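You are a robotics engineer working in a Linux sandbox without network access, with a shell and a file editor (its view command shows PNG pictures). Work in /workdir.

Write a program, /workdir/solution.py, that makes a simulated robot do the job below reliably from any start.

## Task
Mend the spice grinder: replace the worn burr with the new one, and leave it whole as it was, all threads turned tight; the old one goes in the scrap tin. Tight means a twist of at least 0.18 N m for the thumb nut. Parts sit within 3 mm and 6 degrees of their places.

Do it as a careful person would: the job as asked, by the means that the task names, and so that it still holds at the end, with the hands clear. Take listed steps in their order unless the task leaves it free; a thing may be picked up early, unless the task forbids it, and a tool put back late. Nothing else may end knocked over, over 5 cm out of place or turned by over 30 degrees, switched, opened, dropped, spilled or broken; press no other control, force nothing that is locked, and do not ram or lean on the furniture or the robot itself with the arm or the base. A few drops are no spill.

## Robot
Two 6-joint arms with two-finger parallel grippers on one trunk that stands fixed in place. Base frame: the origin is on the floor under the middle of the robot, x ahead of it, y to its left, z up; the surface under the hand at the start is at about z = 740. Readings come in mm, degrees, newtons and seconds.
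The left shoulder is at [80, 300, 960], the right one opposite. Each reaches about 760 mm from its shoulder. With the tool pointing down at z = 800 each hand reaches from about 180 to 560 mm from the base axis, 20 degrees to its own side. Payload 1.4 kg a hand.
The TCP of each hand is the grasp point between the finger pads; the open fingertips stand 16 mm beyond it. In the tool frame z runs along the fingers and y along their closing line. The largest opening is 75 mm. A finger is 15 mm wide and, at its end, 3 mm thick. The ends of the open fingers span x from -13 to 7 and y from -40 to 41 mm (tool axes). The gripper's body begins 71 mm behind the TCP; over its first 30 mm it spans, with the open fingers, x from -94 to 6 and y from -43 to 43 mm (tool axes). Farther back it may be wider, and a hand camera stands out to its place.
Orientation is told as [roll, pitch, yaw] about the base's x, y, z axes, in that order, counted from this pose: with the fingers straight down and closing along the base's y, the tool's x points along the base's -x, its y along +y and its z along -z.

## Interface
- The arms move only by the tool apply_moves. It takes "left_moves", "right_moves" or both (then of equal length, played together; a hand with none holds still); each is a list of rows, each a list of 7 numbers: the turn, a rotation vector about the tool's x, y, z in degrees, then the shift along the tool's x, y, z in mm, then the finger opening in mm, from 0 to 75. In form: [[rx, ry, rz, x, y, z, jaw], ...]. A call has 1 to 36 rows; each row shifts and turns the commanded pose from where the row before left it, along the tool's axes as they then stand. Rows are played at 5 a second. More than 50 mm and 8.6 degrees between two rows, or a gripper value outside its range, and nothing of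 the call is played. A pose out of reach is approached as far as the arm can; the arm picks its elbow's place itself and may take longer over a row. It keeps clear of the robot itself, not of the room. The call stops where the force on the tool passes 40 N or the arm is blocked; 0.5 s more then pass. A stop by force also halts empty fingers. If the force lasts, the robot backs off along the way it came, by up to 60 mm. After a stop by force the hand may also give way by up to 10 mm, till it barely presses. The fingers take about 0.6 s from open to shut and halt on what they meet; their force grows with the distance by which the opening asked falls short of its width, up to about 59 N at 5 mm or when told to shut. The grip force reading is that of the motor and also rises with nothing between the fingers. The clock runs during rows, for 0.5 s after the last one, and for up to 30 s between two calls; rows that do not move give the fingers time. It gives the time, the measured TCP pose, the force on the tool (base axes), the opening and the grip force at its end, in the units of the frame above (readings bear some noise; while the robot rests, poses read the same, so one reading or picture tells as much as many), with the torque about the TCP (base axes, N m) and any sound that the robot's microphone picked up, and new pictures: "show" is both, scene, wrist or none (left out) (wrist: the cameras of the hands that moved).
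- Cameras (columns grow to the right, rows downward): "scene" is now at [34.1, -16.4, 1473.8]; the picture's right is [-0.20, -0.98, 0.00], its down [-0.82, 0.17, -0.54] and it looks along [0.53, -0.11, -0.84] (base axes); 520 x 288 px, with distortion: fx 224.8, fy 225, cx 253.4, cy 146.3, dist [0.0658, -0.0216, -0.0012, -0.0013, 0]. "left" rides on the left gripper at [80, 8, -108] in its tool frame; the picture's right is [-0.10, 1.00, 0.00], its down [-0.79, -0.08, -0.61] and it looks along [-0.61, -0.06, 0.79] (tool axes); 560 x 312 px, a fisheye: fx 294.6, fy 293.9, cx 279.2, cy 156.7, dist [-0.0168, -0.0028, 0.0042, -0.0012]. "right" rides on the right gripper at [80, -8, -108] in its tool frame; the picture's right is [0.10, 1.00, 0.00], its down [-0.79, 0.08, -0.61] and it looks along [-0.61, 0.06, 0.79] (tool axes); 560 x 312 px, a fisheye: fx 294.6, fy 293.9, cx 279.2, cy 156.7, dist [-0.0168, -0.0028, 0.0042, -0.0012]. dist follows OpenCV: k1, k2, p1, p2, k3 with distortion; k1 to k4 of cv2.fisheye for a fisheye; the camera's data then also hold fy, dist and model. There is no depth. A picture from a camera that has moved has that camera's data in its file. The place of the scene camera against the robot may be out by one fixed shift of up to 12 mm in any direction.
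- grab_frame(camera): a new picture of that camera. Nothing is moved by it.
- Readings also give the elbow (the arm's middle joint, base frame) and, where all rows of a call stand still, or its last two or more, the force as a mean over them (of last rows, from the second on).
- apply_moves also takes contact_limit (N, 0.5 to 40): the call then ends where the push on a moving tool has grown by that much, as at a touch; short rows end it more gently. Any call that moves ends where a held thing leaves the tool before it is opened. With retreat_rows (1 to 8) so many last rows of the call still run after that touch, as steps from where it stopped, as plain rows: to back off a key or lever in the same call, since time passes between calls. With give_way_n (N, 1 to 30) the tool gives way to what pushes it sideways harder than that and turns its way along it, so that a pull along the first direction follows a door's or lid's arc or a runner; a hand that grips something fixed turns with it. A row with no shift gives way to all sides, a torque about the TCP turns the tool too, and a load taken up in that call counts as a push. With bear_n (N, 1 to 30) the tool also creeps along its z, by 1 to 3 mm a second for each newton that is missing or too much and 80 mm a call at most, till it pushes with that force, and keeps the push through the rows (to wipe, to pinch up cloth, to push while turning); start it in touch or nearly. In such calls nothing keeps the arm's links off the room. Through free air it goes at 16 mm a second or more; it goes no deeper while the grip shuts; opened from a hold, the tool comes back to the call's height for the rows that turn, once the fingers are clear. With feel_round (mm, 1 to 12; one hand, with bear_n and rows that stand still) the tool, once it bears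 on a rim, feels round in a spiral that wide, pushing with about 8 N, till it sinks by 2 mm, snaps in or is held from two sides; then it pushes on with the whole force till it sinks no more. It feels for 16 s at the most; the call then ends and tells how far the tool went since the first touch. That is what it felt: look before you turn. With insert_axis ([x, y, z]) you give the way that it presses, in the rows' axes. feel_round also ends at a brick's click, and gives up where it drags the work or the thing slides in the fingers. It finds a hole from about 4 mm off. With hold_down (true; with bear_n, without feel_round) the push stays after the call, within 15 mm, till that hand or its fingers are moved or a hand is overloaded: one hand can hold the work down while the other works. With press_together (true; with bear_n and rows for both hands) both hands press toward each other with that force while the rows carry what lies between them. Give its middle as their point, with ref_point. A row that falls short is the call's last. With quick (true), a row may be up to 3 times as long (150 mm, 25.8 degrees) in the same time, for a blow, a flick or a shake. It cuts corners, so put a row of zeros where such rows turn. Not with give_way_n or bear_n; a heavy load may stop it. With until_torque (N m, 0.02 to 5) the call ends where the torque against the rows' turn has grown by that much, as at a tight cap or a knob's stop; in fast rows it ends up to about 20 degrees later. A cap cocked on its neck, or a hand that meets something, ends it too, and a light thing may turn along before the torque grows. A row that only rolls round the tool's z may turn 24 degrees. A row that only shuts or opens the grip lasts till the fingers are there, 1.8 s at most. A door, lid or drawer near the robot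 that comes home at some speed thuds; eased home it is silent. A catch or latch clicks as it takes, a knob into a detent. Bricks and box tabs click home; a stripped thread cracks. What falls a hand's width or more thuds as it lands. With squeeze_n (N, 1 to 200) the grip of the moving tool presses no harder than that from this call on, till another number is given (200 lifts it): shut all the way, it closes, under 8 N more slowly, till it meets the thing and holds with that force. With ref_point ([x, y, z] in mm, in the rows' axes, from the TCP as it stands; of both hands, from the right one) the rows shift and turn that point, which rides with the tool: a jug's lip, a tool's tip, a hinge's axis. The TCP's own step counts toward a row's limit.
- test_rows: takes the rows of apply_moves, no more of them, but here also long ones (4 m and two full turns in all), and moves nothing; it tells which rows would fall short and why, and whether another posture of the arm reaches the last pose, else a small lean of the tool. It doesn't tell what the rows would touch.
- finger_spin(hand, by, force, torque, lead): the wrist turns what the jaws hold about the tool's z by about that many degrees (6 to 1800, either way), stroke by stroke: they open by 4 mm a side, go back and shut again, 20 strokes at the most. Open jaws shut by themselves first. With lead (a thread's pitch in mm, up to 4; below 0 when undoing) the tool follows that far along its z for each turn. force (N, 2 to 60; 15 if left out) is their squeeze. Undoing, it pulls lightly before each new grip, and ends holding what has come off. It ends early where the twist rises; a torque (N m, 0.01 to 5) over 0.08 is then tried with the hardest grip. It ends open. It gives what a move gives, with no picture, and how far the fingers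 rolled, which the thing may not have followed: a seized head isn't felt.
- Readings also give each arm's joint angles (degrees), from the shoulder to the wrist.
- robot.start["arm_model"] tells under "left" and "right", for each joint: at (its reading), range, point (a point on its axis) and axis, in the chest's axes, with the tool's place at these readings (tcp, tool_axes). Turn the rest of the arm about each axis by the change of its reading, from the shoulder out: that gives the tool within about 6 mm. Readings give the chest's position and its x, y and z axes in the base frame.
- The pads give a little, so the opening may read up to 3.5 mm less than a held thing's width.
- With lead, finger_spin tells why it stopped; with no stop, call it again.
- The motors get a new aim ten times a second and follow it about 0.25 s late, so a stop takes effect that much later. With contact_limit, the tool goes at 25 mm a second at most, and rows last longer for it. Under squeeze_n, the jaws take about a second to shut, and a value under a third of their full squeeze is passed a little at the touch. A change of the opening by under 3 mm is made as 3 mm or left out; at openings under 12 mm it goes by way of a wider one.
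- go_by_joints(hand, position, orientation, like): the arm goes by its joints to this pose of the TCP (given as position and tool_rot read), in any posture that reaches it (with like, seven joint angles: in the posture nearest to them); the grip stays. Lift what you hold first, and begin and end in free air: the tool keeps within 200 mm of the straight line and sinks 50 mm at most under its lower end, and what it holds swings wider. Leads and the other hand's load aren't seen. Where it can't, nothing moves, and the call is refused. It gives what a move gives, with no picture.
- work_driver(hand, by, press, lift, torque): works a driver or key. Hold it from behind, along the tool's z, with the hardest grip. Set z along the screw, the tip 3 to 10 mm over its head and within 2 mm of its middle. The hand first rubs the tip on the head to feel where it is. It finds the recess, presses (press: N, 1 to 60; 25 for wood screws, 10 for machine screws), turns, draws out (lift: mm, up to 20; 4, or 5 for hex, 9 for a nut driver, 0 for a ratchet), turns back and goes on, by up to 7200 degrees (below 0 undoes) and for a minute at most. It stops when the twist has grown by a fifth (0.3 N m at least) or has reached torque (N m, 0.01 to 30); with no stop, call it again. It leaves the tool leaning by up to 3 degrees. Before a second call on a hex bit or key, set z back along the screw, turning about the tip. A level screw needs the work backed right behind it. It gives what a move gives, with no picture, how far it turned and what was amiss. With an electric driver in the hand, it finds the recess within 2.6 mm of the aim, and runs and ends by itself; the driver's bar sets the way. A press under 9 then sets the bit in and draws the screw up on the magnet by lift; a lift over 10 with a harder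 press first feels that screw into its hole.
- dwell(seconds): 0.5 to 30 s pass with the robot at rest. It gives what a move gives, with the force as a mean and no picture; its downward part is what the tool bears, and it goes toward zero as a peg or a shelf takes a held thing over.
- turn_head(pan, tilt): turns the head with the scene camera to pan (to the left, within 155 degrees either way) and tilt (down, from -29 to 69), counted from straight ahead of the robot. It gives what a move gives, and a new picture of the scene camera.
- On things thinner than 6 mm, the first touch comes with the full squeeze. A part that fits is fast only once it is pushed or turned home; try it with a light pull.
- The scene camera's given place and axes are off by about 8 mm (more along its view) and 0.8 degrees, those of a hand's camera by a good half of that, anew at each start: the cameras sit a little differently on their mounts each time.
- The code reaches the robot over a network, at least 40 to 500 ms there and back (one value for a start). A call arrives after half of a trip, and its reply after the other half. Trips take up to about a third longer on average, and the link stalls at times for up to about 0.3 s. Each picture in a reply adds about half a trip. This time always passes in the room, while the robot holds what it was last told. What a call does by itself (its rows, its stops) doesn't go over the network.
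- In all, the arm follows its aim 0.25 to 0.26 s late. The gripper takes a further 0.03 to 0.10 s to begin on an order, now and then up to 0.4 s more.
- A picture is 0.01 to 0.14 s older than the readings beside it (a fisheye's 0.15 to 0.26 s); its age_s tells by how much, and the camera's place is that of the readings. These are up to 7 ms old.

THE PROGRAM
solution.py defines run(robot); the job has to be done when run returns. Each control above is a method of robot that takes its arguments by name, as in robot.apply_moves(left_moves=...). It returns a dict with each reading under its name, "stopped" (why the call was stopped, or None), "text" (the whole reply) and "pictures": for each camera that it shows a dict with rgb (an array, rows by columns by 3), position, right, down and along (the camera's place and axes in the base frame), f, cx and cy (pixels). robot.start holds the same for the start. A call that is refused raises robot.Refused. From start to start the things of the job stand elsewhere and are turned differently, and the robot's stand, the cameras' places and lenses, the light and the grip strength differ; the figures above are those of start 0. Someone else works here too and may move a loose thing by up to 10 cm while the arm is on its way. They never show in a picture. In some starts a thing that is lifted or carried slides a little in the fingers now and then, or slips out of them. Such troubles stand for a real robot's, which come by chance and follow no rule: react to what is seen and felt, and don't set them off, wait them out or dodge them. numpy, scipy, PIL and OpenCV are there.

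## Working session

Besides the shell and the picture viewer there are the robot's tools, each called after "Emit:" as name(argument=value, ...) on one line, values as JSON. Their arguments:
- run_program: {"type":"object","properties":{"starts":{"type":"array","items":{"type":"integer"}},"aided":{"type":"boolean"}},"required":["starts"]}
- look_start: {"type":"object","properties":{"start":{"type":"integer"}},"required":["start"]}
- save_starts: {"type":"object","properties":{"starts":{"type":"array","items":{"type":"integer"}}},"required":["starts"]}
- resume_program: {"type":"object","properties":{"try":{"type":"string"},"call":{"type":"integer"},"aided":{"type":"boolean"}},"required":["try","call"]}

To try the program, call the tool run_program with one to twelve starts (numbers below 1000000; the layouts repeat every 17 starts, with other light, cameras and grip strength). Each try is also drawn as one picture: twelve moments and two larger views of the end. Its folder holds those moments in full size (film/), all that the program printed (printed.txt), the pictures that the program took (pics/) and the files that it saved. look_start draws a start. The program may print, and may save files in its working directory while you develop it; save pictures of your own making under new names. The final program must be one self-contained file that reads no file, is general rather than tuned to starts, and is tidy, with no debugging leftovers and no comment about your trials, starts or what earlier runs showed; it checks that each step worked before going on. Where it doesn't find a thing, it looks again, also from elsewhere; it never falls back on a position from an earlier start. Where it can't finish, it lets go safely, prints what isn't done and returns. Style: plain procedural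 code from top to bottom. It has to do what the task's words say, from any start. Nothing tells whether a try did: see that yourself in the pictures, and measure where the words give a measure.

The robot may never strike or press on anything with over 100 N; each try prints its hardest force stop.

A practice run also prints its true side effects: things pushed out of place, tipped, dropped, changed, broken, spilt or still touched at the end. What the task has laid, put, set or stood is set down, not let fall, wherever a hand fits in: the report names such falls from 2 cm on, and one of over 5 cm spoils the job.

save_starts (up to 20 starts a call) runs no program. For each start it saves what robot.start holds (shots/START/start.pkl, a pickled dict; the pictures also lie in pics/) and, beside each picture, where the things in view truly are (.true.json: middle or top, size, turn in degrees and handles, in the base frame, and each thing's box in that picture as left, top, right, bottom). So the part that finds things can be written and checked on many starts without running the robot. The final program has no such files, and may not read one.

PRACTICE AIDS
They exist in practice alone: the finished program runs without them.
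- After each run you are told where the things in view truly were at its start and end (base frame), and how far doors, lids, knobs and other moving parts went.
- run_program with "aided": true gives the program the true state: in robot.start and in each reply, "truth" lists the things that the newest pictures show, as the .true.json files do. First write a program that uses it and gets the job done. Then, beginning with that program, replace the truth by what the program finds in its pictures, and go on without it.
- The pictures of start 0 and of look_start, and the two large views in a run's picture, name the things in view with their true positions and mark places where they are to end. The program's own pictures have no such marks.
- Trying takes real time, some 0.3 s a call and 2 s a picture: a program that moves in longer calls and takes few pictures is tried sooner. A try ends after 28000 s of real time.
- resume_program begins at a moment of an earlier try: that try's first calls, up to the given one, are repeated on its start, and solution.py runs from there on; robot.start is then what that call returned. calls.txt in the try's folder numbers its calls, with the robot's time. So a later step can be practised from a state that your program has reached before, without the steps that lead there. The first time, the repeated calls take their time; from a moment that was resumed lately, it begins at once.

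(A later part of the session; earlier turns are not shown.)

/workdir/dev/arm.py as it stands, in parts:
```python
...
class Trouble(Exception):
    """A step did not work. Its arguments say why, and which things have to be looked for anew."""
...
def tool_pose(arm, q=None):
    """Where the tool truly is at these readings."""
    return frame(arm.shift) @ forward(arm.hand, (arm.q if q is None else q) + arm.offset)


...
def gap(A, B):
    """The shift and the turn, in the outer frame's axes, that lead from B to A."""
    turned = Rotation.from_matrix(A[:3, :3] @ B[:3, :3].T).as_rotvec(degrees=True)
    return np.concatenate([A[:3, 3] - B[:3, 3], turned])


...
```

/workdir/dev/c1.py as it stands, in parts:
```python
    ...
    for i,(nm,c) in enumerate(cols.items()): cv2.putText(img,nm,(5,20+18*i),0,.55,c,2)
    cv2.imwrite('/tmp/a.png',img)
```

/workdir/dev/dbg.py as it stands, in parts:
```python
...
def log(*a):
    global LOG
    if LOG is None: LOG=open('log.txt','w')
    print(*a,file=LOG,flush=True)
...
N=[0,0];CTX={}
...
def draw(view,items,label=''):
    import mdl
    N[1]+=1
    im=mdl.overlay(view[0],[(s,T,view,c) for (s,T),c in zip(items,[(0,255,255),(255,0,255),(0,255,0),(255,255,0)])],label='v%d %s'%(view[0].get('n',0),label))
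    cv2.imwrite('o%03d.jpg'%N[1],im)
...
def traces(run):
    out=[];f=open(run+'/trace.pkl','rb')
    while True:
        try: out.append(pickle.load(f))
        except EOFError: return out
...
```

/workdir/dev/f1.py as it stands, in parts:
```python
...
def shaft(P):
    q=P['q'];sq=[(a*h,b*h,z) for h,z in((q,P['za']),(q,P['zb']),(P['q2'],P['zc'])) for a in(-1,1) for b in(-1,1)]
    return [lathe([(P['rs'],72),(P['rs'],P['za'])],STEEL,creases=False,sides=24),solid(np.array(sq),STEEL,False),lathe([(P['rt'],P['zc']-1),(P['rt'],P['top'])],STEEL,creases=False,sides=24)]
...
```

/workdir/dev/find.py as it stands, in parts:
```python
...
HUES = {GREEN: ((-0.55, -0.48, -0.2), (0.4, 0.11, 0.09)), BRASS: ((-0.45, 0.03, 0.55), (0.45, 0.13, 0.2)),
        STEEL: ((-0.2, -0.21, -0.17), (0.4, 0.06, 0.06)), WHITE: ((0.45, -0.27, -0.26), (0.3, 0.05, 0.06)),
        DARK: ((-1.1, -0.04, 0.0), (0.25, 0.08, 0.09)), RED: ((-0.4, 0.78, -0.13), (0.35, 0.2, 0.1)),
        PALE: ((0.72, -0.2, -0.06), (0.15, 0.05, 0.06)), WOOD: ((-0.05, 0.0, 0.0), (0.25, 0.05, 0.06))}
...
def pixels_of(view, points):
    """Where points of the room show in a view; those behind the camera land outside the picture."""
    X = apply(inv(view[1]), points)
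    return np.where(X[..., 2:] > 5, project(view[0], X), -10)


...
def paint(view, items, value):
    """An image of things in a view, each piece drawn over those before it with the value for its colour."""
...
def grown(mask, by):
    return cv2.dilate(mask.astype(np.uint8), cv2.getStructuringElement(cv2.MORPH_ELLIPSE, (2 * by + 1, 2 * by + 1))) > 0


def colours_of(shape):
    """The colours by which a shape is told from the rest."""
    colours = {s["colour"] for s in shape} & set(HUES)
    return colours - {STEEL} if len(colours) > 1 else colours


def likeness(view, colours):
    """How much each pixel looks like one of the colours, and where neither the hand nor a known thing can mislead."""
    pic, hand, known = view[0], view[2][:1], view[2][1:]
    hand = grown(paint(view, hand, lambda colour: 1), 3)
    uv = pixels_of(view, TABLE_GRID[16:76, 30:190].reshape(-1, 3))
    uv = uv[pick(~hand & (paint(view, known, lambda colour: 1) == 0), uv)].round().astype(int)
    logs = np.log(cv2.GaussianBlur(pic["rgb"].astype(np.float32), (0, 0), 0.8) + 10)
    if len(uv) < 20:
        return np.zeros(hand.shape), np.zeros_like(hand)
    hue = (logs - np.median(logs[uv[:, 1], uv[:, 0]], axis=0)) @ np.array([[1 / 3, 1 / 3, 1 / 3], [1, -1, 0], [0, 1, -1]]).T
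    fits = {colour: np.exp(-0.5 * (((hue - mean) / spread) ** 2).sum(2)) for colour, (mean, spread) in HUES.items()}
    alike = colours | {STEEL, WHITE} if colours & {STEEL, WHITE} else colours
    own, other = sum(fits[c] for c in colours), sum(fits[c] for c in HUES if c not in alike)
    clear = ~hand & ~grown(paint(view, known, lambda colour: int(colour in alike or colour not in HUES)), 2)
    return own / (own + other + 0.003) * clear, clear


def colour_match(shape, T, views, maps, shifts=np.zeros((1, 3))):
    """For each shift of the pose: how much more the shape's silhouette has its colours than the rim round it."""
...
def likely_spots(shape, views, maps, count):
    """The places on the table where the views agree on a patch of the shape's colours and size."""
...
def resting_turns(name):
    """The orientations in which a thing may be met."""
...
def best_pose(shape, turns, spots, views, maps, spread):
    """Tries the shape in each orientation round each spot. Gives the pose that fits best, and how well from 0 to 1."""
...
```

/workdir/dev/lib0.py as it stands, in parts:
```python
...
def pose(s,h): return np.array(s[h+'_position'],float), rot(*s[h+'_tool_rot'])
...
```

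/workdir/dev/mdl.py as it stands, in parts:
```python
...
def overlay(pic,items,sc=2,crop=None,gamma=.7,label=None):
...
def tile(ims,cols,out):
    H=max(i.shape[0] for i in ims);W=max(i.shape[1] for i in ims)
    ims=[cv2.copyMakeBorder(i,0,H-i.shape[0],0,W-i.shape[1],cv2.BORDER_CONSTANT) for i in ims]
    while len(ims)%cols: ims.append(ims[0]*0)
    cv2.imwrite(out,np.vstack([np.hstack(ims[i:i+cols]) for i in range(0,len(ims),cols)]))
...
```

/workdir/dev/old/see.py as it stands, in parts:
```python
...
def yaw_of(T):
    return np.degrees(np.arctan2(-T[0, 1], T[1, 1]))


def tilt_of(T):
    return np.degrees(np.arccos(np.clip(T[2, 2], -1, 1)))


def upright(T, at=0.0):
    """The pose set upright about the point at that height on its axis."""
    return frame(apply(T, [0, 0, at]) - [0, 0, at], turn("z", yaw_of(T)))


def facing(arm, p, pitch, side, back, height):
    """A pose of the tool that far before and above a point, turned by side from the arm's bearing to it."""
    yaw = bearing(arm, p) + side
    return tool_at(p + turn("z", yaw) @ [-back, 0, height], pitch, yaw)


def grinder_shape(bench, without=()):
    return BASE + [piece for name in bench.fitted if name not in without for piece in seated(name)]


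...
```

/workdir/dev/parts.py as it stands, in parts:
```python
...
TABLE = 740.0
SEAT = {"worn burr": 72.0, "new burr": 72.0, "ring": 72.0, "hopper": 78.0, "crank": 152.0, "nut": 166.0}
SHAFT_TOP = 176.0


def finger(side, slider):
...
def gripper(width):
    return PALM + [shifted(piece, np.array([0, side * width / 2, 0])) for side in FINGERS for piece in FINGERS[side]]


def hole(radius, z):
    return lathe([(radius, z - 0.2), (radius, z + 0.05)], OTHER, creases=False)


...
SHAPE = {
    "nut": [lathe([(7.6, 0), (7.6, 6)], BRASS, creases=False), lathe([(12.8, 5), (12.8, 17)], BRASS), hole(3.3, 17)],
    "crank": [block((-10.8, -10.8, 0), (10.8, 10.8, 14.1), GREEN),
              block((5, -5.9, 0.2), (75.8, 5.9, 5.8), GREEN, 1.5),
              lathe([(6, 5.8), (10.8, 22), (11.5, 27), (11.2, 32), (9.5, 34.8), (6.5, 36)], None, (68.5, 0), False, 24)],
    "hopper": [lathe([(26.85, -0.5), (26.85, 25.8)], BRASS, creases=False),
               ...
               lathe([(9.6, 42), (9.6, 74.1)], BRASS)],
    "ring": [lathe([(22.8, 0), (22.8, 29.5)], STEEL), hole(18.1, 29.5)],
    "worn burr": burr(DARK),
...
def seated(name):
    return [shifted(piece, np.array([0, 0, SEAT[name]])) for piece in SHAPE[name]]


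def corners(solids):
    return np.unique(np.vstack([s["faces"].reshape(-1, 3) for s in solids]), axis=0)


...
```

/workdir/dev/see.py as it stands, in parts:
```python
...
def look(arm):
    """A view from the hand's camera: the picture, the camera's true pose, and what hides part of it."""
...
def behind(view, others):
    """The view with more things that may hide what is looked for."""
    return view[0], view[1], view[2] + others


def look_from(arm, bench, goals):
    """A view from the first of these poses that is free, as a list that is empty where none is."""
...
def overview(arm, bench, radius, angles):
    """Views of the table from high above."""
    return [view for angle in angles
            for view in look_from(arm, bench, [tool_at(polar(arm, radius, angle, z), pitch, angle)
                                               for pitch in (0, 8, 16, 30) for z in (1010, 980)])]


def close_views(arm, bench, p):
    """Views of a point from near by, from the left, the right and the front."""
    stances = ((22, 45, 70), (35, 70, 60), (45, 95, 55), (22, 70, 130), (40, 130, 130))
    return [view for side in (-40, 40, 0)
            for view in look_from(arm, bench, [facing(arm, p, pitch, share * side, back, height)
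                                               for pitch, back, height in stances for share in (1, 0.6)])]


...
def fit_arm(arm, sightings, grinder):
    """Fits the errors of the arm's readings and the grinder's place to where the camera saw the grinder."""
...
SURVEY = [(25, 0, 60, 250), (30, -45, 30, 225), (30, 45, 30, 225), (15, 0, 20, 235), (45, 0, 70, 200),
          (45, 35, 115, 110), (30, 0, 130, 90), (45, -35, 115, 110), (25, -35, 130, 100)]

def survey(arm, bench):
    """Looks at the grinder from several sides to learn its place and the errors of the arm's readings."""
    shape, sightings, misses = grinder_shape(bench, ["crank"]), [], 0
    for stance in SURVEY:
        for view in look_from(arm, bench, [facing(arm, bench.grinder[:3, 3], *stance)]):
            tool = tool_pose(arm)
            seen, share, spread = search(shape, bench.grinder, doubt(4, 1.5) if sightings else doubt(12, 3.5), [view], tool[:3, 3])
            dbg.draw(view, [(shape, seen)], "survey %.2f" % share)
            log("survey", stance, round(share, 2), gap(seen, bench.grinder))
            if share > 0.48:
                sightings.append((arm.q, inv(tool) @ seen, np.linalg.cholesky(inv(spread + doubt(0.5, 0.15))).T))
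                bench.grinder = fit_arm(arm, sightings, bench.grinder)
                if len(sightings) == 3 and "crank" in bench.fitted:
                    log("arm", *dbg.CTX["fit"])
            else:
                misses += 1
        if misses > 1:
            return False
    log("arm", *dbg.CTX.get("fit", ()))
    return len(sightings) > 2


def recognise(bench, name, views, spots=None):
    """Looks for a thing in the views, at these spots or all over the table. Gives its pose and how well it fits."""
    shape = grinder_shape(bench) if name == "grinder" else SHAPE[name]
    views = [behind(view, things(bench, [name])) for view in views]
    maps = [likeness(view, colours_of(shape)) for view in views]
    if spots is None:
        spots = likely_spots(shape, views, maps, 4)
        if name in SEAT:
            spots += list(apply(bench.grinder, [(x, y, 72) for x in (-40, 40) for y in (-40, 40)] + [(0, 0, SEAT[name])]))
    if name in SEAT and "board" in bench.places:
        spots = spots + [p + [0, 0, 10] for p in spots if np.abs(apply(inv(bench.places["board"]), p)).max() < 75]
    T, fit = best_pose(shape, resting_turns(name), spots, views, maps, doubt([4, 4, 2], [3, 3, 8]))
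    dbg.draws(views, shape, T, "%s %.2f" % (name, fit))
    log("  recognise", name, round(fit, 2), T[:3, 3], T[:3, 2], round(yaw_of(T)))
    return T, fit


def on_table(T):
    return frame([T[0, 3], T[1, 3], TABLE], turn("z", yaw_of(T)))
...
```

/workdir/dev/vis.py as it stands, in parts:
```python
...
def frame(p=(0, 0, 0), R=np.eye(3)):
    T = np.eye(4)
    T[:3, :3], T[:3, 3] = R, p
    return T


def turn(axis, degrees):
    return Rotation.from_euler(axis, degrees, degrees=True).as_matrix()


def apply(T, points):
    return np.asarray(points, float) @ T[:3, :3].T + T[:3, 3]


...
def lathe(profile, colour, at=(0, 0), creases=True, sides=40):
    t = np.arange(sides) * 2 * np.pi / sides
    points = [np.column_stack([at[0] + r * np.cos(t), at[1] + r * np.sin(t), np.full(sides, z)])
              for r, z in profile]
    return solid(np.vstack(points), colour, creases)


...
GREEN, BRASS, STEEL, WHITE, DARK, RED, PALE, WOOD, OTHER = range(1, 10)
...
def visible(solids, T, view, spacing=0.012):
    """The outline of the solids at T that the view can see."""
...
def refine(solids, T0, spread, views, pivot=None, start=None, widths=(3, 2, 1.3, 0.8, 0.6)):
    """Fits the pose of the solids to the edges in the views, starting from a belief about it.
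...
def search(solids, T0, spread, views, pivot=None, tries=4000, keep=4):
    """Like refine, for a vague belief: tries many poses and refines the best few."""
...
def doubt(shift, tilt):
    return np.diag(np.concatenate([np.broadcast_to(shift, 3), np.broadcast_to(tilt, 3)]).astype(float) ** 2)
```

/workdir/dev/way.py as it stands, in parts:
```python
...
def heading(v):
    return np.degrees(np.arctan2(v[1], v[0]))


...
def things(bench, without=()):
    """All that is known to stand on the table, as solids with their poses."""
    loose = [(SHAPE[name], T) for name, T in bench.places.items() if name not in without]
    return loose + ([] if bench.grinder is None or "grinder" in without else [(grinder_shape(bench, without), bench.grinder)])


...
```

```bash
cd /workdir/dev; cat >> dbg.py <<'E'
def draws(views,shape,T,label=''):
    import mdl
    N[1]+=1
    if views: mdl.tile([mdl.overlay(v[0],[(shape,T,v,(0,255,255))],sc=1.5,label='v%d %s'%(v[0].get('n',0),label)) for v in views],2,'o%03d.jpg'%N[1])
E
cat > c3.py <<'E'
import sys,glob,pickle,time,os,re
from way import *
import find
find.log=lambda *a:None
def V(run,n):
    d=pickle.load(open('%s/v%03d.pkl'%(run,n),'rb'));pic={k:v for k,v in d['pic'].items() if not isinstance(k,tuple)}
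    return (pic,d['C'],[(gripper(d['width']),d['tool'])])
def fit_or_search(shape, T, near, far, views, pivot=None):
    close = refine(shape, T, near, views, pivot)
    wide = search(shape, T, far, views, pivot, 2000, 3)
    return wide if wide[1] > 1.1 * close[1] + 0.04 else close
for run in ['/workdir/runs/013_start%d'%s for s in (0,10,4,14)]:
    step=None;cnt=0
    for l in open(run+'/log.txt'):
        if l.startswith('CHECKPOINT'): step=l.split()[1];cnt=0
        m=re.match(r'  part (.*?) (\d+) ',l)
        if m and step.startswith('on_'):
            cnt+=1
            if cnt>2: continue
            name=m[1];_,_,arm,(bench,)=pickle.load(open(run+'/cp_%s.pkl'%step,'rb'))
            v=V(run,int(m[2]));v=(v[0],v[1],v[2]+things(bench,[name]));out=[]
            maps=[likeness(v,colours_of(SHAPE[name]))]
            P=bench.places[name];R=turn('z',heading(P[:3,3]-v[1][:3,3]))
            for d in ((0,0),(12,0),(0,14),(35,0),(0,40),(20,-60)):
                T,share,_=fit_or_search(SHAPE[name],frame(R@[*d,0])@P,doubt(1.5,[.5,.5,2]),doubt([5,5,2],[1,1,5]),[v])
                out.append('%.2f/%.2f(%d)'%(share,colour_match(SHAPE[name],T,[v],maps)[0],np.linalg.norm(gap(T,P)[:3])))
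            print(run[-3:],'%-9s'%name,m[2],*out,flush=True)
E
time python3 c3.py
```

```text
rt0 new burr  50 0.75/0.47(1) 0.75/0.46(2) 0.75/0.45(2) 0.26/0.46(22) 0.13/0.04(39) 0.01/-0.00(63)
rt0 new burr  51 0.63/0.04(2) 0.64/0.03(2) 0.66/0.03(2) 0.47/0.04(28) 0.21/-0.01(40) 0.22/-0.01(62)
rt0 ring      61 0.46/0.11(1) 0.45/0.10(1) 0.46/0.10(1) 0.26/0.16(24) 0.11/-0.03(40) 0.12/-0.04(52)
rt0 ring      62 0.39/0.10(2) 0.46/0.12(2) 0.45/0.13(2) 0.30/0.14(26) 0.12/0.03(37) 0.05/0.00(64)
rt0 hopper    72 0.67/0.82(1) 0.50/0.49(9) 0.51/0.64(1) 0.18/0.37(24) 0.09/0.25(38) 0.20/0.14(52)
rt0 hopper    73 0.57/0.84(2) 0.38/0.48(7) 0.40/0.69(2) 0.23/0.32(42) 0.12/0.12(51) 0.15/0.08(63)
rt0 crank     85 0.92/0.69(1) 0.93/0.70(1) 0.92/0.70(1) 0.92/0.71(2) 0.23/0.10(40) 0.15/-0.04(63)
rt0 crank     86 0.92/0.60(1) 0.92/0.66(1) 0.92/0.64(1) 0.89/0.65(2) 0.26/0.26(23) 0.16/-0.05(61)
rt0 nut       97 0.74/0.73(0) 0.73/0.72(0) 0.74/0.72(0) 0.26/0.33(18) 0.02/0.02(39) 0.09/0.01(55)
rt0 nut       98 0.69/0.80(1) 0.68/0.79(1) 0.68/0.80(1) 0.60/0.76(1) 0.11/0.13(28) 0.08/0.01(54)
t10 new burr  49 0.70/0.49(2) 0.70/0.50(2) 0.70/0.51(2) 0.24/0.39(22) 0.10/-0.05(36) 0.11/-0.00(51)
t10 new burr  50 0.74/0.21(2) 0.77/0.21(2) 0.76/0.20(2) 0.45/0.15(27) 0.17/-0.01(32) 0.14/0.00(61)
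t10 ring      62 0.56/0.16(1) 0.56/0.16(1) 0.56/0.16(1) 0.23/0.30(27) 0.15/0.03(34) 0.13/-0.03(50)
t10 ring      63 0.55/0.10(1) 0.56/0.12(1) 0.56/0.12(1) 0.28/0.15(25) 0.21/-0.02(50) 0.07/0.00(63)
t10 hopper    75 0.69/0.77(1) 0.56/0.58(3) 0.54/0.61(2) 0.56/0.44(13) 0.09/0.24(39) 0.14/-0.15(83)
t10 hopper    76 0.64/0.70(1) 0.62/0.77(1) 0.64/0.76(1) 0.18/0.32(36) 0.14/0.02(52) 0.13/0.16(52)
t10 crank     88 0.92/0.71(1) 0.92/0.69(2) 0.92/0.71(1) 0.41/0.08(17) 0.41/0.30(22) 0.16/-0.04(64)
t10 crank     89 0.91/0.65(3) 0.91/0.64(3) 0.91/0.65(2) 0.91/0.64(3) 0.28/0.26(20) 0.16/-0.05(63)
t10 nut       99 0.74/0.79(1) 0.73/0.78(2) 0.74/0.79(2) 0.18/-0.07(41) 0.14/-0.08(28) 0.12/-0.01(64)
t10 nut       100 0.65/0.81(1) 0.66/0.81(1) 0.66/0.81(1) 0.22/-0.06(40) 0.13/0.02(41) 0.20/0.03(63)
rt4 new burr  53 0.68/0.55(2) 0.70/0.54(2) 0.69/0.56(2) 0.31/0.45(25) 0.23/0.05(31) 0.01/-0.00(63)
rt4 new burr  54 0.63/0.09(1) 0.65/0.11(1) 0.65/0.10(1) 0.51/0.09(32) 0.32/0.07(32) 0.22/-0.03(61)
rt4 ring      66 0.50/0.17(0) 0.51/0.16(0) 0.50/0.17(0) 0.31/0.15(16) 0.10/-0.03(40) 0.28/0.06(81)
rt4 ring      67 0.44/0.09(1) 0.45/0.07(1) 0.46/0.09(1) 0.29/0.11(26) 0.19/-0.00(47) 0.21/0.03(66)
rt4 hopper    78 0.59/0.85(1) 0.53/0.47(8) 0.54/0.48(7) 0.16/0.37(26) 0.14/0.12(53) 0.15/0.20(51)
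rt4 hopper    79 0.63/0.87(2) 0.42/0.50(9) 0.44/0.51(7) 0.24/0.29(42) 0.08/0.20(38) 0.16/0.20(66)
rt4 crank     89 0.92/0.64(0) 0.92/0.64(1) 0.92/0.63(0) 0.91/0.65(1) 0.36/0.27(21) 0.22/-0.05(62)
rt4 crank     90 0.91/0.67(0) 0.91/0.71(0) 0.91/0.65(0) 0.91/0.69(1) 0.29/0.28(23) 0.18/-0.04(63)
real	0m25.905s
user	0m25.093s
sys	0m0.193s
```

```bash
cd /workdir/dev; cat > c4.py <<'E'
import sys,glob,pickle,time,os,re
from way import *
import mdl
def V(run,n):
    d=pickle.load(open('%s/v%03d.pkl'%(run,n),'rb'));pic={k:v for k,v in d['pic'].items() if not isinstance(k,tuple)}
    return (pic,d['C'],[(gripper(d['width']),d['tool'])])
ims=[]
for s,n,name in ((0,61,'ring'),(10,62,'ring'),(4,66,'ring'),(0,51,'new burr')):
    run='/workdir/runs/013_start%d'%s
    _,_,arm,(bench,)=pickle.load(open(run+'/cp_on_%s.pkl'%name.replace(' ','_'),'rb'))
    v=V(run,n);v=(v[0],v[1],v[2]+things(bench,[name]))
    like,clear=likeness(v,colours_of(SHAPE[name]))
    ims+=[v[0]['rgb'][::-1,::-1,::-1].copy(),np.dstack([like*255,like*255,like*255+~clear*90]).clip(0,255).astype(np.uint8)[::-1,::-1].copy()]
mdl.tile(ims,2,'/tmp/a.png')
E
python3 c4.py
```

```text
(no output)
```

View /tmp/a.png

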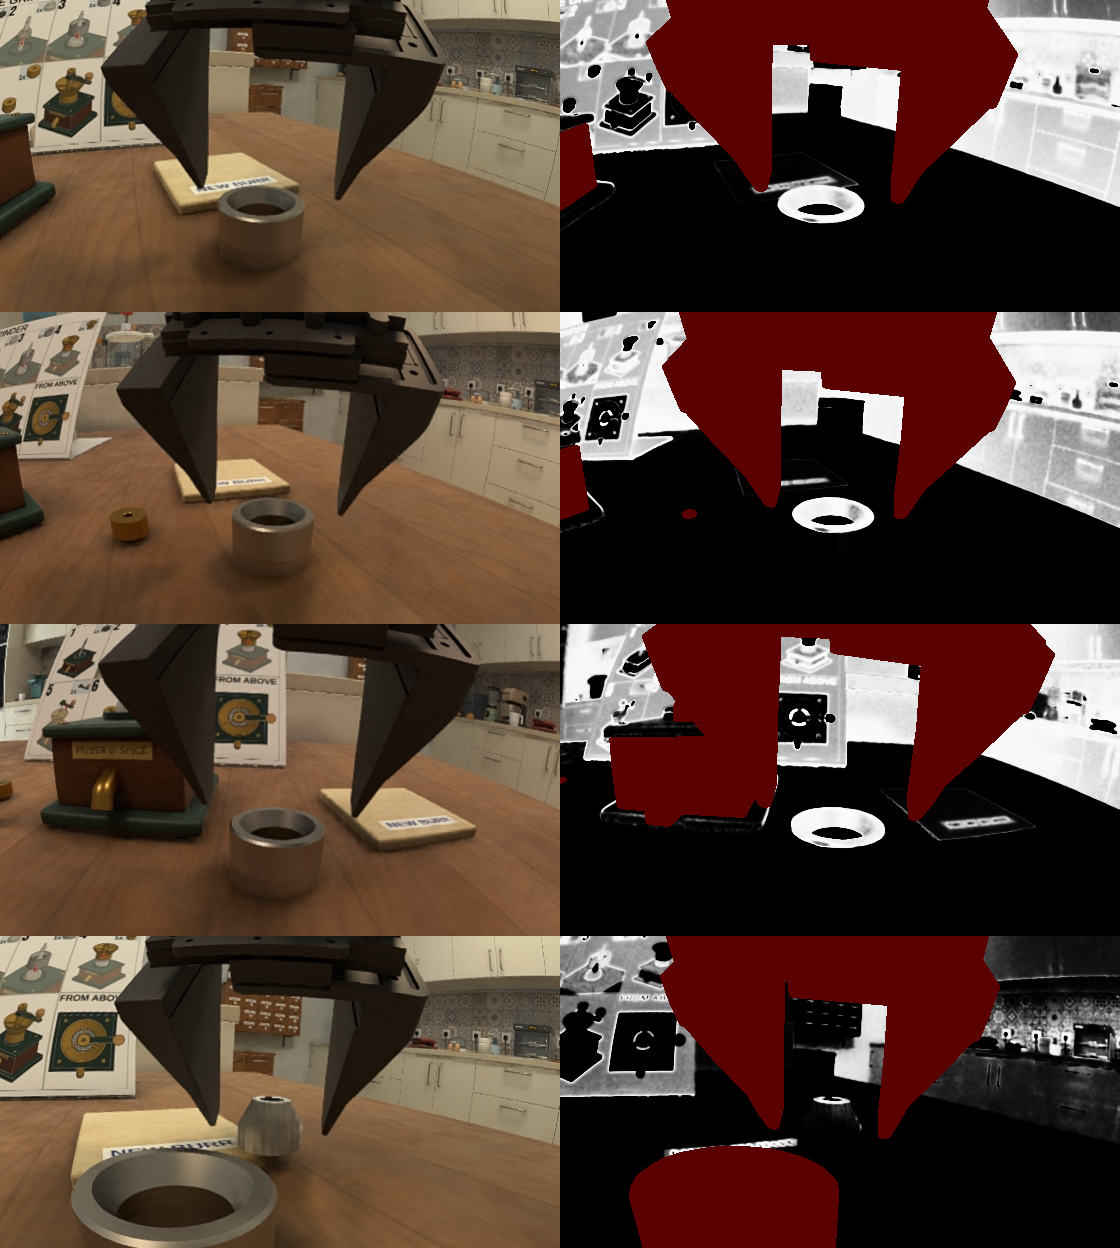

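```bash
cd /workdir/dev; cat > c5.py <<'E'
import sys,glob,pickle,time,os,re
from way import *
import mdl
def V(run,n):
    d=pickle.load(open('%s/v%03d.pkl'%(run,n),'rb'));pic={k:v for k,v in d['pic'].items() if not isinstance(k,tuple)}
    return (pic,d['C'],[(gripper(d['width']),d['tool'])])
data=[]
for s,ns in ((0,(61,62,63,40)),(10,(62,63,64)),(4,(66,67,68))):
    run='/workdir/runs/013_start%d'%s
    _,_,arm,(bench,)=pickle.load(open(run+'/cp_on_ring.pkl','rb'))
    for n in ns:
        v=V(run,n);data.append(((v[0],v[1],v[2]+things(bench,['ring'])),bench.places['ring']))
def test(shape,out=None):
    r=[];ims=[]
    for v,P in data:
        T,share,_=search(shape,P,doubt([2,2,1],[.5,.5,2]),[v],tries=1000)
        r.append((share,T[2,3]-740,colour_match(shape,T,[v],[likeness(v,{STEEL})])[0]))
        if out:
            u=[559,311]-pixels_of(v,apply(T,[0,0,15]));ims.append(mdl.overlay(v[0],[(shape,T,v,(0,255,255))],sc=3,crop=(u[0]-65,u[1]-55,u[0]+65,u[1]+55)))
    if out: mdl.tile(ims[:6],3,out)
    return np.mean(r,0),np.min(r,0)
print(test(SHAPE['ring']))
for r1,z0,z1,h in ((21.3,28,29.5,18.1),(21,28,30,18.1),(21,27.5,29.5,18.1),(21.5,28.5,30,18.1),(21,28,30,17.5),(22,28.5,29.5,18.1)):
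    sh=[lathe([(22.8,0),(22.8,z0)],OTHER,creases=False),lathe([(22.8,z0),(r1,z1)],STEEL,creases=False),hole(h,z1)]
    print(r1,z0,z1,h,test(sh,'/tmp/a.png' if (z1,h,r1)==(30,18.1,21) else None))
E
python3 c5.py
```

```text
(array([0.48, 0.28, 0.11]), array([ 0.4 , -1.41,  0.08]))
21.3 28 29.5 18.1 (array([0.55, 1.  , 0.77]), array([ 0.52, -1.01,  0.68]))
21 28 30 18.1 (array([0.52, 0.74, 0.78]), array([ 0.47, -1.32,  0.69]))
21 27.5 29.5 18.1 (array([0.52, 1.22, 0.77]), array([ 0.48, -0.69,  0.68]))
21.5 28.5 30 18.1 (array([0.54, 0.43, 0.77]), array([ 0.5 , -1.63,  0.67]))
21 28 30 17.5 (array([0.53, 0.81, 0.77]), array([ 0.49, -1.18,  0.68]))
22 28.5 29.5 18.1 (array([0.56, 0.67, 0.77]), array([ 0.49, -1.37,  0.67]))
```

View /tmp/a.png

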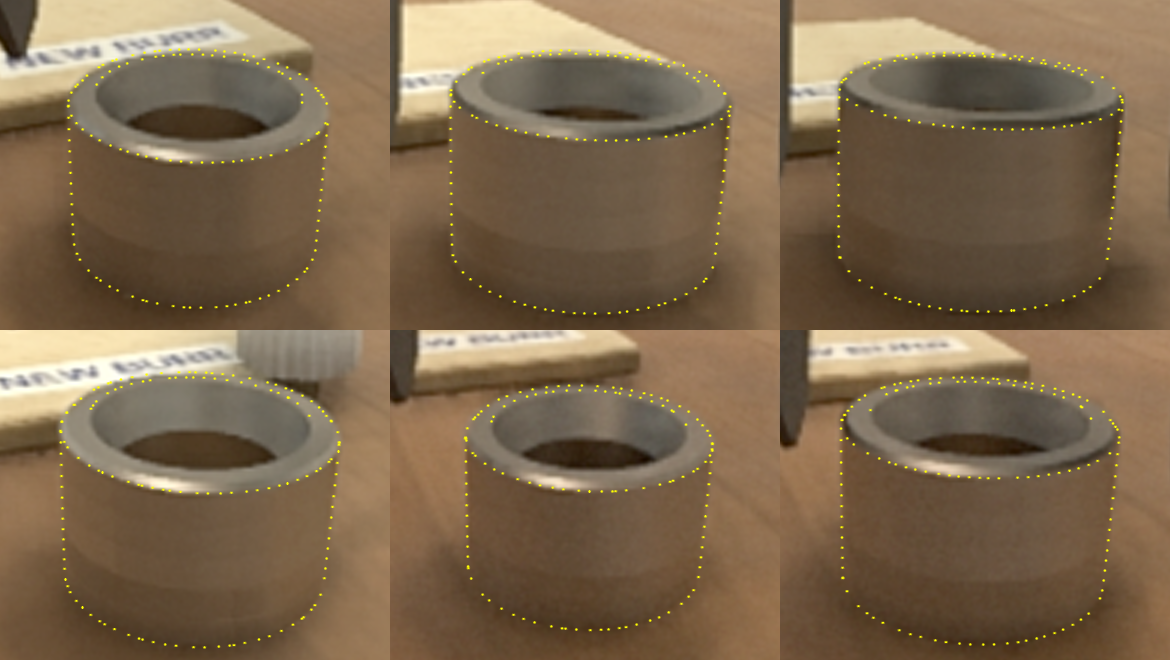

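```bash
cd /workdir/dev; python3 - <<'E'
import re
s=open('parts.py').read()
s=s.replace('''"ring": [lathe([(22.8, 0), (22.8, 29.5)], STEEL), hole(18.1, 29.5)],''','''"ring": [lathe([(22.8, 0), (22.8, 28.5)], OTHER, creases=False),
             lathe([(22.8, 28.5), (21.7, 29.8)], STEEL, creases=False), hole(18.1, 29.8)],''')
open('parts.py','w').write(s)
s=open('find.py').read()
s=s.replace('''    return colours - {STEEL} if len(colours) > 1 else colours
''','''    return colours & {GREEN, BRASS} or ({STEEL, WHITE} if colours & {STEEL, WHITE} else colours)
''')
s=s.replace('''    alike = colours | {STEEL, WHITE} if colours & {STEEL, WHITE} else colours
    own, other = sum(fits[c] for c in colours), sum(fits[c] for c in HUES if c not in alike)
    clear = ~hand & ~grown(paint(view, known, lambda colour: int(colour in alike or colour not in HUES)), 2)
    return own / (own + other + 0.003) * clear, clear
''','''    clear = ~hand & ~grown(paint(view, known, lambda colour: int(colour in colours or colour not in HUES)), 2)
    return sum(fits[colour] for colour in colours) / (sum(fits.values()) + 0.003) * clear, clear
''')
open('find.py','w').write(s)
s=open('see.py').read()
s=s[:s.index('def survey(')]
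s+='''def survey(arm, bench):
    """Looks at the grinder from several sides to learn its place and the errors of the arm's readings."""
    shape, sightings, misses = grinder_shape(bench, ["crank"]), [], 0
    for stance in SURVEY:
        for view in look_from(arm, bench, [facing(arm, bench.grinder[:3, 3], *stance)]):
            tool = tool_pose(arm)
            seen, share, spread = search(shape, bench.grinder, doubt(4, 1.5) if sightings else doubt(12, 3.5), [view], tool[:3, 3])
            dbg.draw(view, [(shape, seen)], "survey %.2f" % share)
            log("survey", stance, round(share, 2), gap(seen, bench.grinder))
            if share < 0.48:
                misses += 1
                continue
            if not sightings and "crank" in bench.fitted:
                seen = max(quarter_turns(seen), key=lambda G: edge_count(seated("crank"), G, behind(view, [(shape, seen)])))
                bench.grinder = on_table(seen)
            sightings.append((arm.q, inv(tool) @ seen, np.linalg.cholesky(inv(spread + doubt(0.5, 0.15))).T))
            bench.grinder = fit_arm(arm, sightings, bench.grinder)
        if misses > 1:
            return False
    log("arm", *dbg.CTX.get("fit", ()))
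    return len(sightings) > 2


def quarter_turns(T):
    return [T @ frame(R=turn("z", angle)) for angle in (0, 90, 180, 270)]


def edge_count(shape, T, view):
    """How many points of the shape's outline lie on edges near that pose."""
    return refine(shape, T, doubt(1, 1.5), [view])[1] * len(visible(shape, T, view))


def on_table(T):
    return frame([T[0, 3], T[1, 3], TABLE], turn("z", yaw_of(T)))


def middle(name, T):
    points = apply(T, corners(SHAPE[name]))
    return (points.min(0) + points.max(0)) / 2


def recognise(bench, name, views, near=None):
    """Looks for a thing in the views, near a point or all over the table. Gives its pose and how well it fits."""
    shape = grinder_shape(bench) if name == "grinder" else SHAPE[name]
    views = [behind(view, things(bench, [name])) for view in views]
    maps = [likeness(view, colours_of(shape)) for view in views]
    spots = likely_spots(shape, views, maps, 4) if views else []
    if near is not None:
        spots = [p for p in spots if np.linalg.norm((p - near)[:2]) < 60] + [np.array([near[0], near[1], TABLE])]
    if name in SEAT:
        if "board" in bench.places:
            spots += [p + [0, 0, 10] for p in spots if np.abs(apply(inv(bench.places["board"]), p)).max() < 75]
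        tops = apply(bench.grinder, [(x, y, 72) for x in (-40, 40) for y in (-40, 40)] + [(0, 0, SEAT[name])])
        spots += [p for p in tops if near is None or np.linalg.norm((p - near)[:2]) < 70]
    T, fit = best_pose(shape, resting_turns(name), spots, views, maps, doubt([4, 4, 2], [3, 3, 8]))
    dbg.draws(views, shape, T, "%s %.2f" % (name, fit))
    log("  recognise", name, round(fit, 2), T[:3, 3], T[:3, 2], round(yaw_of(T)))
    return (T if name in SEAT else on_table(T)), fit


def find_grinder(arm, bench):
    """Finds the grinder, and with it the errors of the arm's readings."""
    before = bench.grinder
    for radius, angles in ((280, (-12, 12, 32)), (250, (-30, 0, 22, 45)), (340, (40, 20, 0, -20))):
        views = overview(arm, bench, radius, angles)
        T, fit = max((recognise(bench, "grinder", [view]) for view in views), key=lambda found: found[1], default=(None, 0))
        if fit > 0.45:
            bench.grinder = T if before is None else min(quarter_turns(T), key=lambda G: abs(gap(G, before)[5]))
            if survey(arm, bench):
                return
    raise Trouble("the grinder is not to be found")


def seat_pose(grinder, name):
    return upright(grinder @ frame([0, 0, SEAT[name]]))


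def note(bench, name, T):
    """Keeps where a thing was seen: in its seat on the grinder, or loose."""
    off = gap(T, seat_pose(bench.grinder, name)) if name in SEAT else np.full(6, np.inf)
    if np.linalg.norm(off[:2]) < 4 and abs(off[2]) < (9 if name == "nut" else 2.5) and tilt_of(T) < 9:
        bench.fitted.append(name)
    else:
        bench.places[name] = T


def find_lost(arm, bench):
    """Looks for all things whose place is not known, from above and then from close by."""
    if "grinder" in bench.lost:
        find_grinder(arm, bench)
        bench.lost.remove("grinder")
    for radius, angles in ((310, (40, 15, -10, -32)), (250, (-40, -15, 10, 35)), (350, (48, 28, 5, -20, -42))):
        views = overview(arm, bench, radius, angles) if bench.lost else []
        for name in list(bench.lost):
            T, fit = recognise(bench, name, views)
            if fit > 0.2:
                bench.places[name] = T
                near = close_views(arm, bench, middle(name, T))
                del bench.places[name]
                T, fit = recognise(bench, name, near, middle(name, T))
            if fit > 0.4:
                note(bench, name, T)
                bench.lost.remove(name)
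    if bench.lost:
        raise Trouble("not to be found: " + ", ".join(bench.lost))


def fit_or_search(shape, T, near, far, views, pivot=None):
    """Fits a pose close to the belief, or farther from it where that matches clearly better."""
    close = refine(shape, T, near, views, pivot)
    wide = search(shape, T, far, views, pivot, 2000, 3)
    return (wide if wide[1] > 1.1 * close[1] + 0.04 else close)[:2]


def see_grinder(arm, bench, view):
    """Where the grinder shows in this view. Its crank and nut have play, and only count as hiding it."""
    loose = [name for name in ("crank", "nut") if name in bench.fitted]
    view = behind(view, [(seated(name), bench.grinder) for name in loose] + things(bench, ["grinder"]))
    shape = grinder_shape(bench, loose)
    T, share = fit_or_search(shape, bench.grinder, doubt(1.5, 0.4), doubt(4, 1.2), [view], tool_pose(arm)[:3, 3])
    dbg.draw(view, [(shape, T)] + view[2][1:2], "grinder %.2f" % share)
    log("  grinder", view[0]["n"], round(share, 2), gap(T, bench.grinder))
    if share < 0.35:
        raise Trouble("the grinder is not where it was", "grinder")
    return T


def see_on_shaft(arm, bench, name):
    """Sees a part that is on the shaft. Gives its pose and that of its seat."""
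    view = look(arm)
    rest = SimpleNamespace(grinder=bench.grinder, places=bench.places, fitted=[part for part in bench.fitted if part != name])
    rest.grinder = see_grinder(arm, rest, behind(view, [(seated(name), bench.grinder)]))
    seat, view = rest.grinder @ frame([0, 0, SEAT[name]]), behind(view, things(rest))
    T, share = fit_or_search(SHAPE[name], seat, doubt([0.5, 0.5, 1], [1.5, 1.5, 2]), doubt([0.7, 0.7, 6], [2, 2, 4]), [view])
    dbg.draw(view, [(SHAPE[name], T)], "%s %.2f" % (name, share))
    log("  on shaft", name, round(share, 2), gap(T, seat))
    if share < 0.3:
        raise Trouble("the %s is not on the shaft" % name, name)
    return T, seat


def see_part(bench, name, view, least):
    """Fits a loose thing to a view and keeps its pose. At least that share of its outline has to show."""
    view = behind(view, things(bench, [name]))
    T, share = fit_or_search(SHAPE[name], bench.places[name], doubt(1.5, [0.7, 0.7, 2]), doubt([5, 5, 2], [1.5, 1.5, 5]), [view])
    dbg.draw(view, [(SHAPE[name], T)], "%s %.2f" % (name, share))
    log("  part", name, view[0]["n"], round(share, 2), gap(T, bench.places[name]))
    if share < least:
        raise Trouble("the %s is not where it was" % name, name)
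    bench.places[name] = T
    return T


def see_grip(arm, view):
    """Updates how the held part lies in the fingers."""
    shape, own = SHAPE[arm.held], (view[0], arm.eye, [(gripper(arm.width), np.eye(4))])
    T, share = fit_or_search(shape, arm.grip, doubt([0.8, 0.6, 0.8], 0.6), doubt([4, 1, 4], [1.5, 6, 1.5]), [own], PAD)
    if share < 0.35:
        T, share, _ = search(shape, arm.grip, doubt([8, 1, 8], [3, 20, 3]), [own], PAD)
    dbg.draw(own, [(shape, T)], "grip %.2f" % share)
    log("  grip", view[0]["n"], round(share, 2), gap(T, arm.grip), "w", arm.width)
    if share > 0.3:
        arm.grip = T
'''
open('see.py','w').write(s)
s=open('parts.py').read()
s=s.replace("SHAFT_TOP = 176.0\n","SHAFT_TOP = 176.0\nPAD = np.array([1.0, 0.0, 11.0])\n")
open('parts.py','w').write(s)
E
grep -n "CRANK_RESTS\|RESTS" *.py | head
```

```text
find.py:90:        return [yaw @ turn("xy", rest) for rest in CRANK_RESTS for yaw in yaws]
find.py:91:    if name in RESTS:
find.py:92:        return [yaw @ turn("y", tilt) for tilt in RESTS[name] for yaw in (yaws if tilt % 180 else yaws[:1])]
parts.py:71:RESTS = {"nut": (0, 90, 180), "ring": (0, 90, 180), "hopper": (0, 72, 153), "crank": (0, 90, 180),
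parts.py:73:CRANK_RESTS = ((0, 0), (90, 0), (-90, 0), (180, -15))
```

```bash
cd /workdir; for s in 10 4; do grep -A34 "===== on ring" runs/013_start$s/log.txt | grep " down\|fitted" | cut -c1-200; done; python3 - <<'E'
import sys;sys.path.insert(0,'/workdir/dev')
import dbg,numpy as np
for s in (0,2,4,5,8,9,10,14):
    tr=dbg.traces('/workdir/runs/013_start%d'%s)
    F=np.array([t['F'] for t in tr if t['F'] is not None and t['ctx'].get('step','')[:3] in('off','on ') and t['ctx'].get('step')!='on nut'])
    if len(F): print(s,len(F),np.percentile(F[:,2],[1,10,50,90,97,100]))
E
```

```text
  down 96.0 [ 3.61  0.41  5.98  0.35 -0.67 -0.23]
674.1 down w 45.3 32.0 F [-0.19, 0.4, 0.74] T [-0.07, 0.05, 0.01]  base [434, -206, 828] y-142 t0 | ring [441, -210, 929] y-141 t2
  down 74.0 [ 3.54  1.71  5.47  0.2  -0.7   0.05]
678.0 down w 45.3 31.7 F [0.18, -0.19, 1.0] T [0.04, 0.13, -0.01]  base [434, -206, 828] y-142 t0 | ring [442, -210, 906] y-141 t2
  down -1.0 [ 1.32 -0.16  5.6  -0.09  0.06  0.12]
684.3 down w 45.3 31.7 F [-4.67, -0.14, 7.7] T [-0.03, 0.09, -0.05]  base [434, -206, 828] y-142 t0 | ring [440, -210, 832] y-141 t1
688.8 fitted w 59.2 0.1 F [-0.34, 0.64, -3.13] T [0.08, -0.1, -0.02]  base [434, -206, 828] y-142 t0 | new burr [438, -210, 824] y46 t0 | ring [437, -211, 827] y-141 t0 | hopper [346, -63, 777] y-116 
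  down 96.0 [ 0.07 -0.06  0.97  0.24 -0.06 -0.21]
608.5 down w 45.1 33.2 F [0.17, 0.53, 0.87] T [-0.07, 0.11, 0.0]  base [490, -269, 828] y-91 t0 | ring [496, -269, 924] y-91 t1
  down 74.0 [-1.34  0.85 -0.55 -0.24 -0.17  0.41]
611.3 down w 45.1 32.7 F [-0.18, -0.1, 0.73] T [0.06, 0.08, 0.03]  base [490, -269, 828] y-91 t0 | ring [495, -270, 900] y-90 t1
  down -1.0 [-0.36 -1.27  5.13  0.01 -0.46 -0.4 ]
616.7 down w 45.1 33.3 F [-0.33, 0.95, 2.16] T [-0.07, 0.05, -0.02]  base [490, -269, 828] y-91 t0 | ring [496, -270, 830] y-91 t1
620.3 fitted w 59.2 0.1 F [-0.29, 0.13, -3.26] T [0.04, -0.06, 0.05]  base [490, -269, 828] y-91 t0 | new burr [495, -270, 824] y-101 t0 | ring [496, -270, 827] y-91 t0 | hopper [399, 25, 777] y-50 t0
0 157 [-5.32 -3.86  0.22  2.49  2.91  4.34]
2 50 [-5.45 -3.79  0.95  2.4   2.87  3.29]
4 200 [-5.18 -3.62  0.01  2.66  3.69 10.05]
5 71 [-5.3  -4.09  1.59  3.56  3.87  4.46]
8 88 [-5.81 -5.11  0.35  2.55  3.1   3.4 ]
9 72 [-5.51 -4.67  0.58  2.69  3.41  4.71]
10 219 [-5.28 -4.11  0.2   2.83  4.33  7.7 ]
14 17 [-3.98 -3.63  1.08  2.52  2.9   3.06]
```

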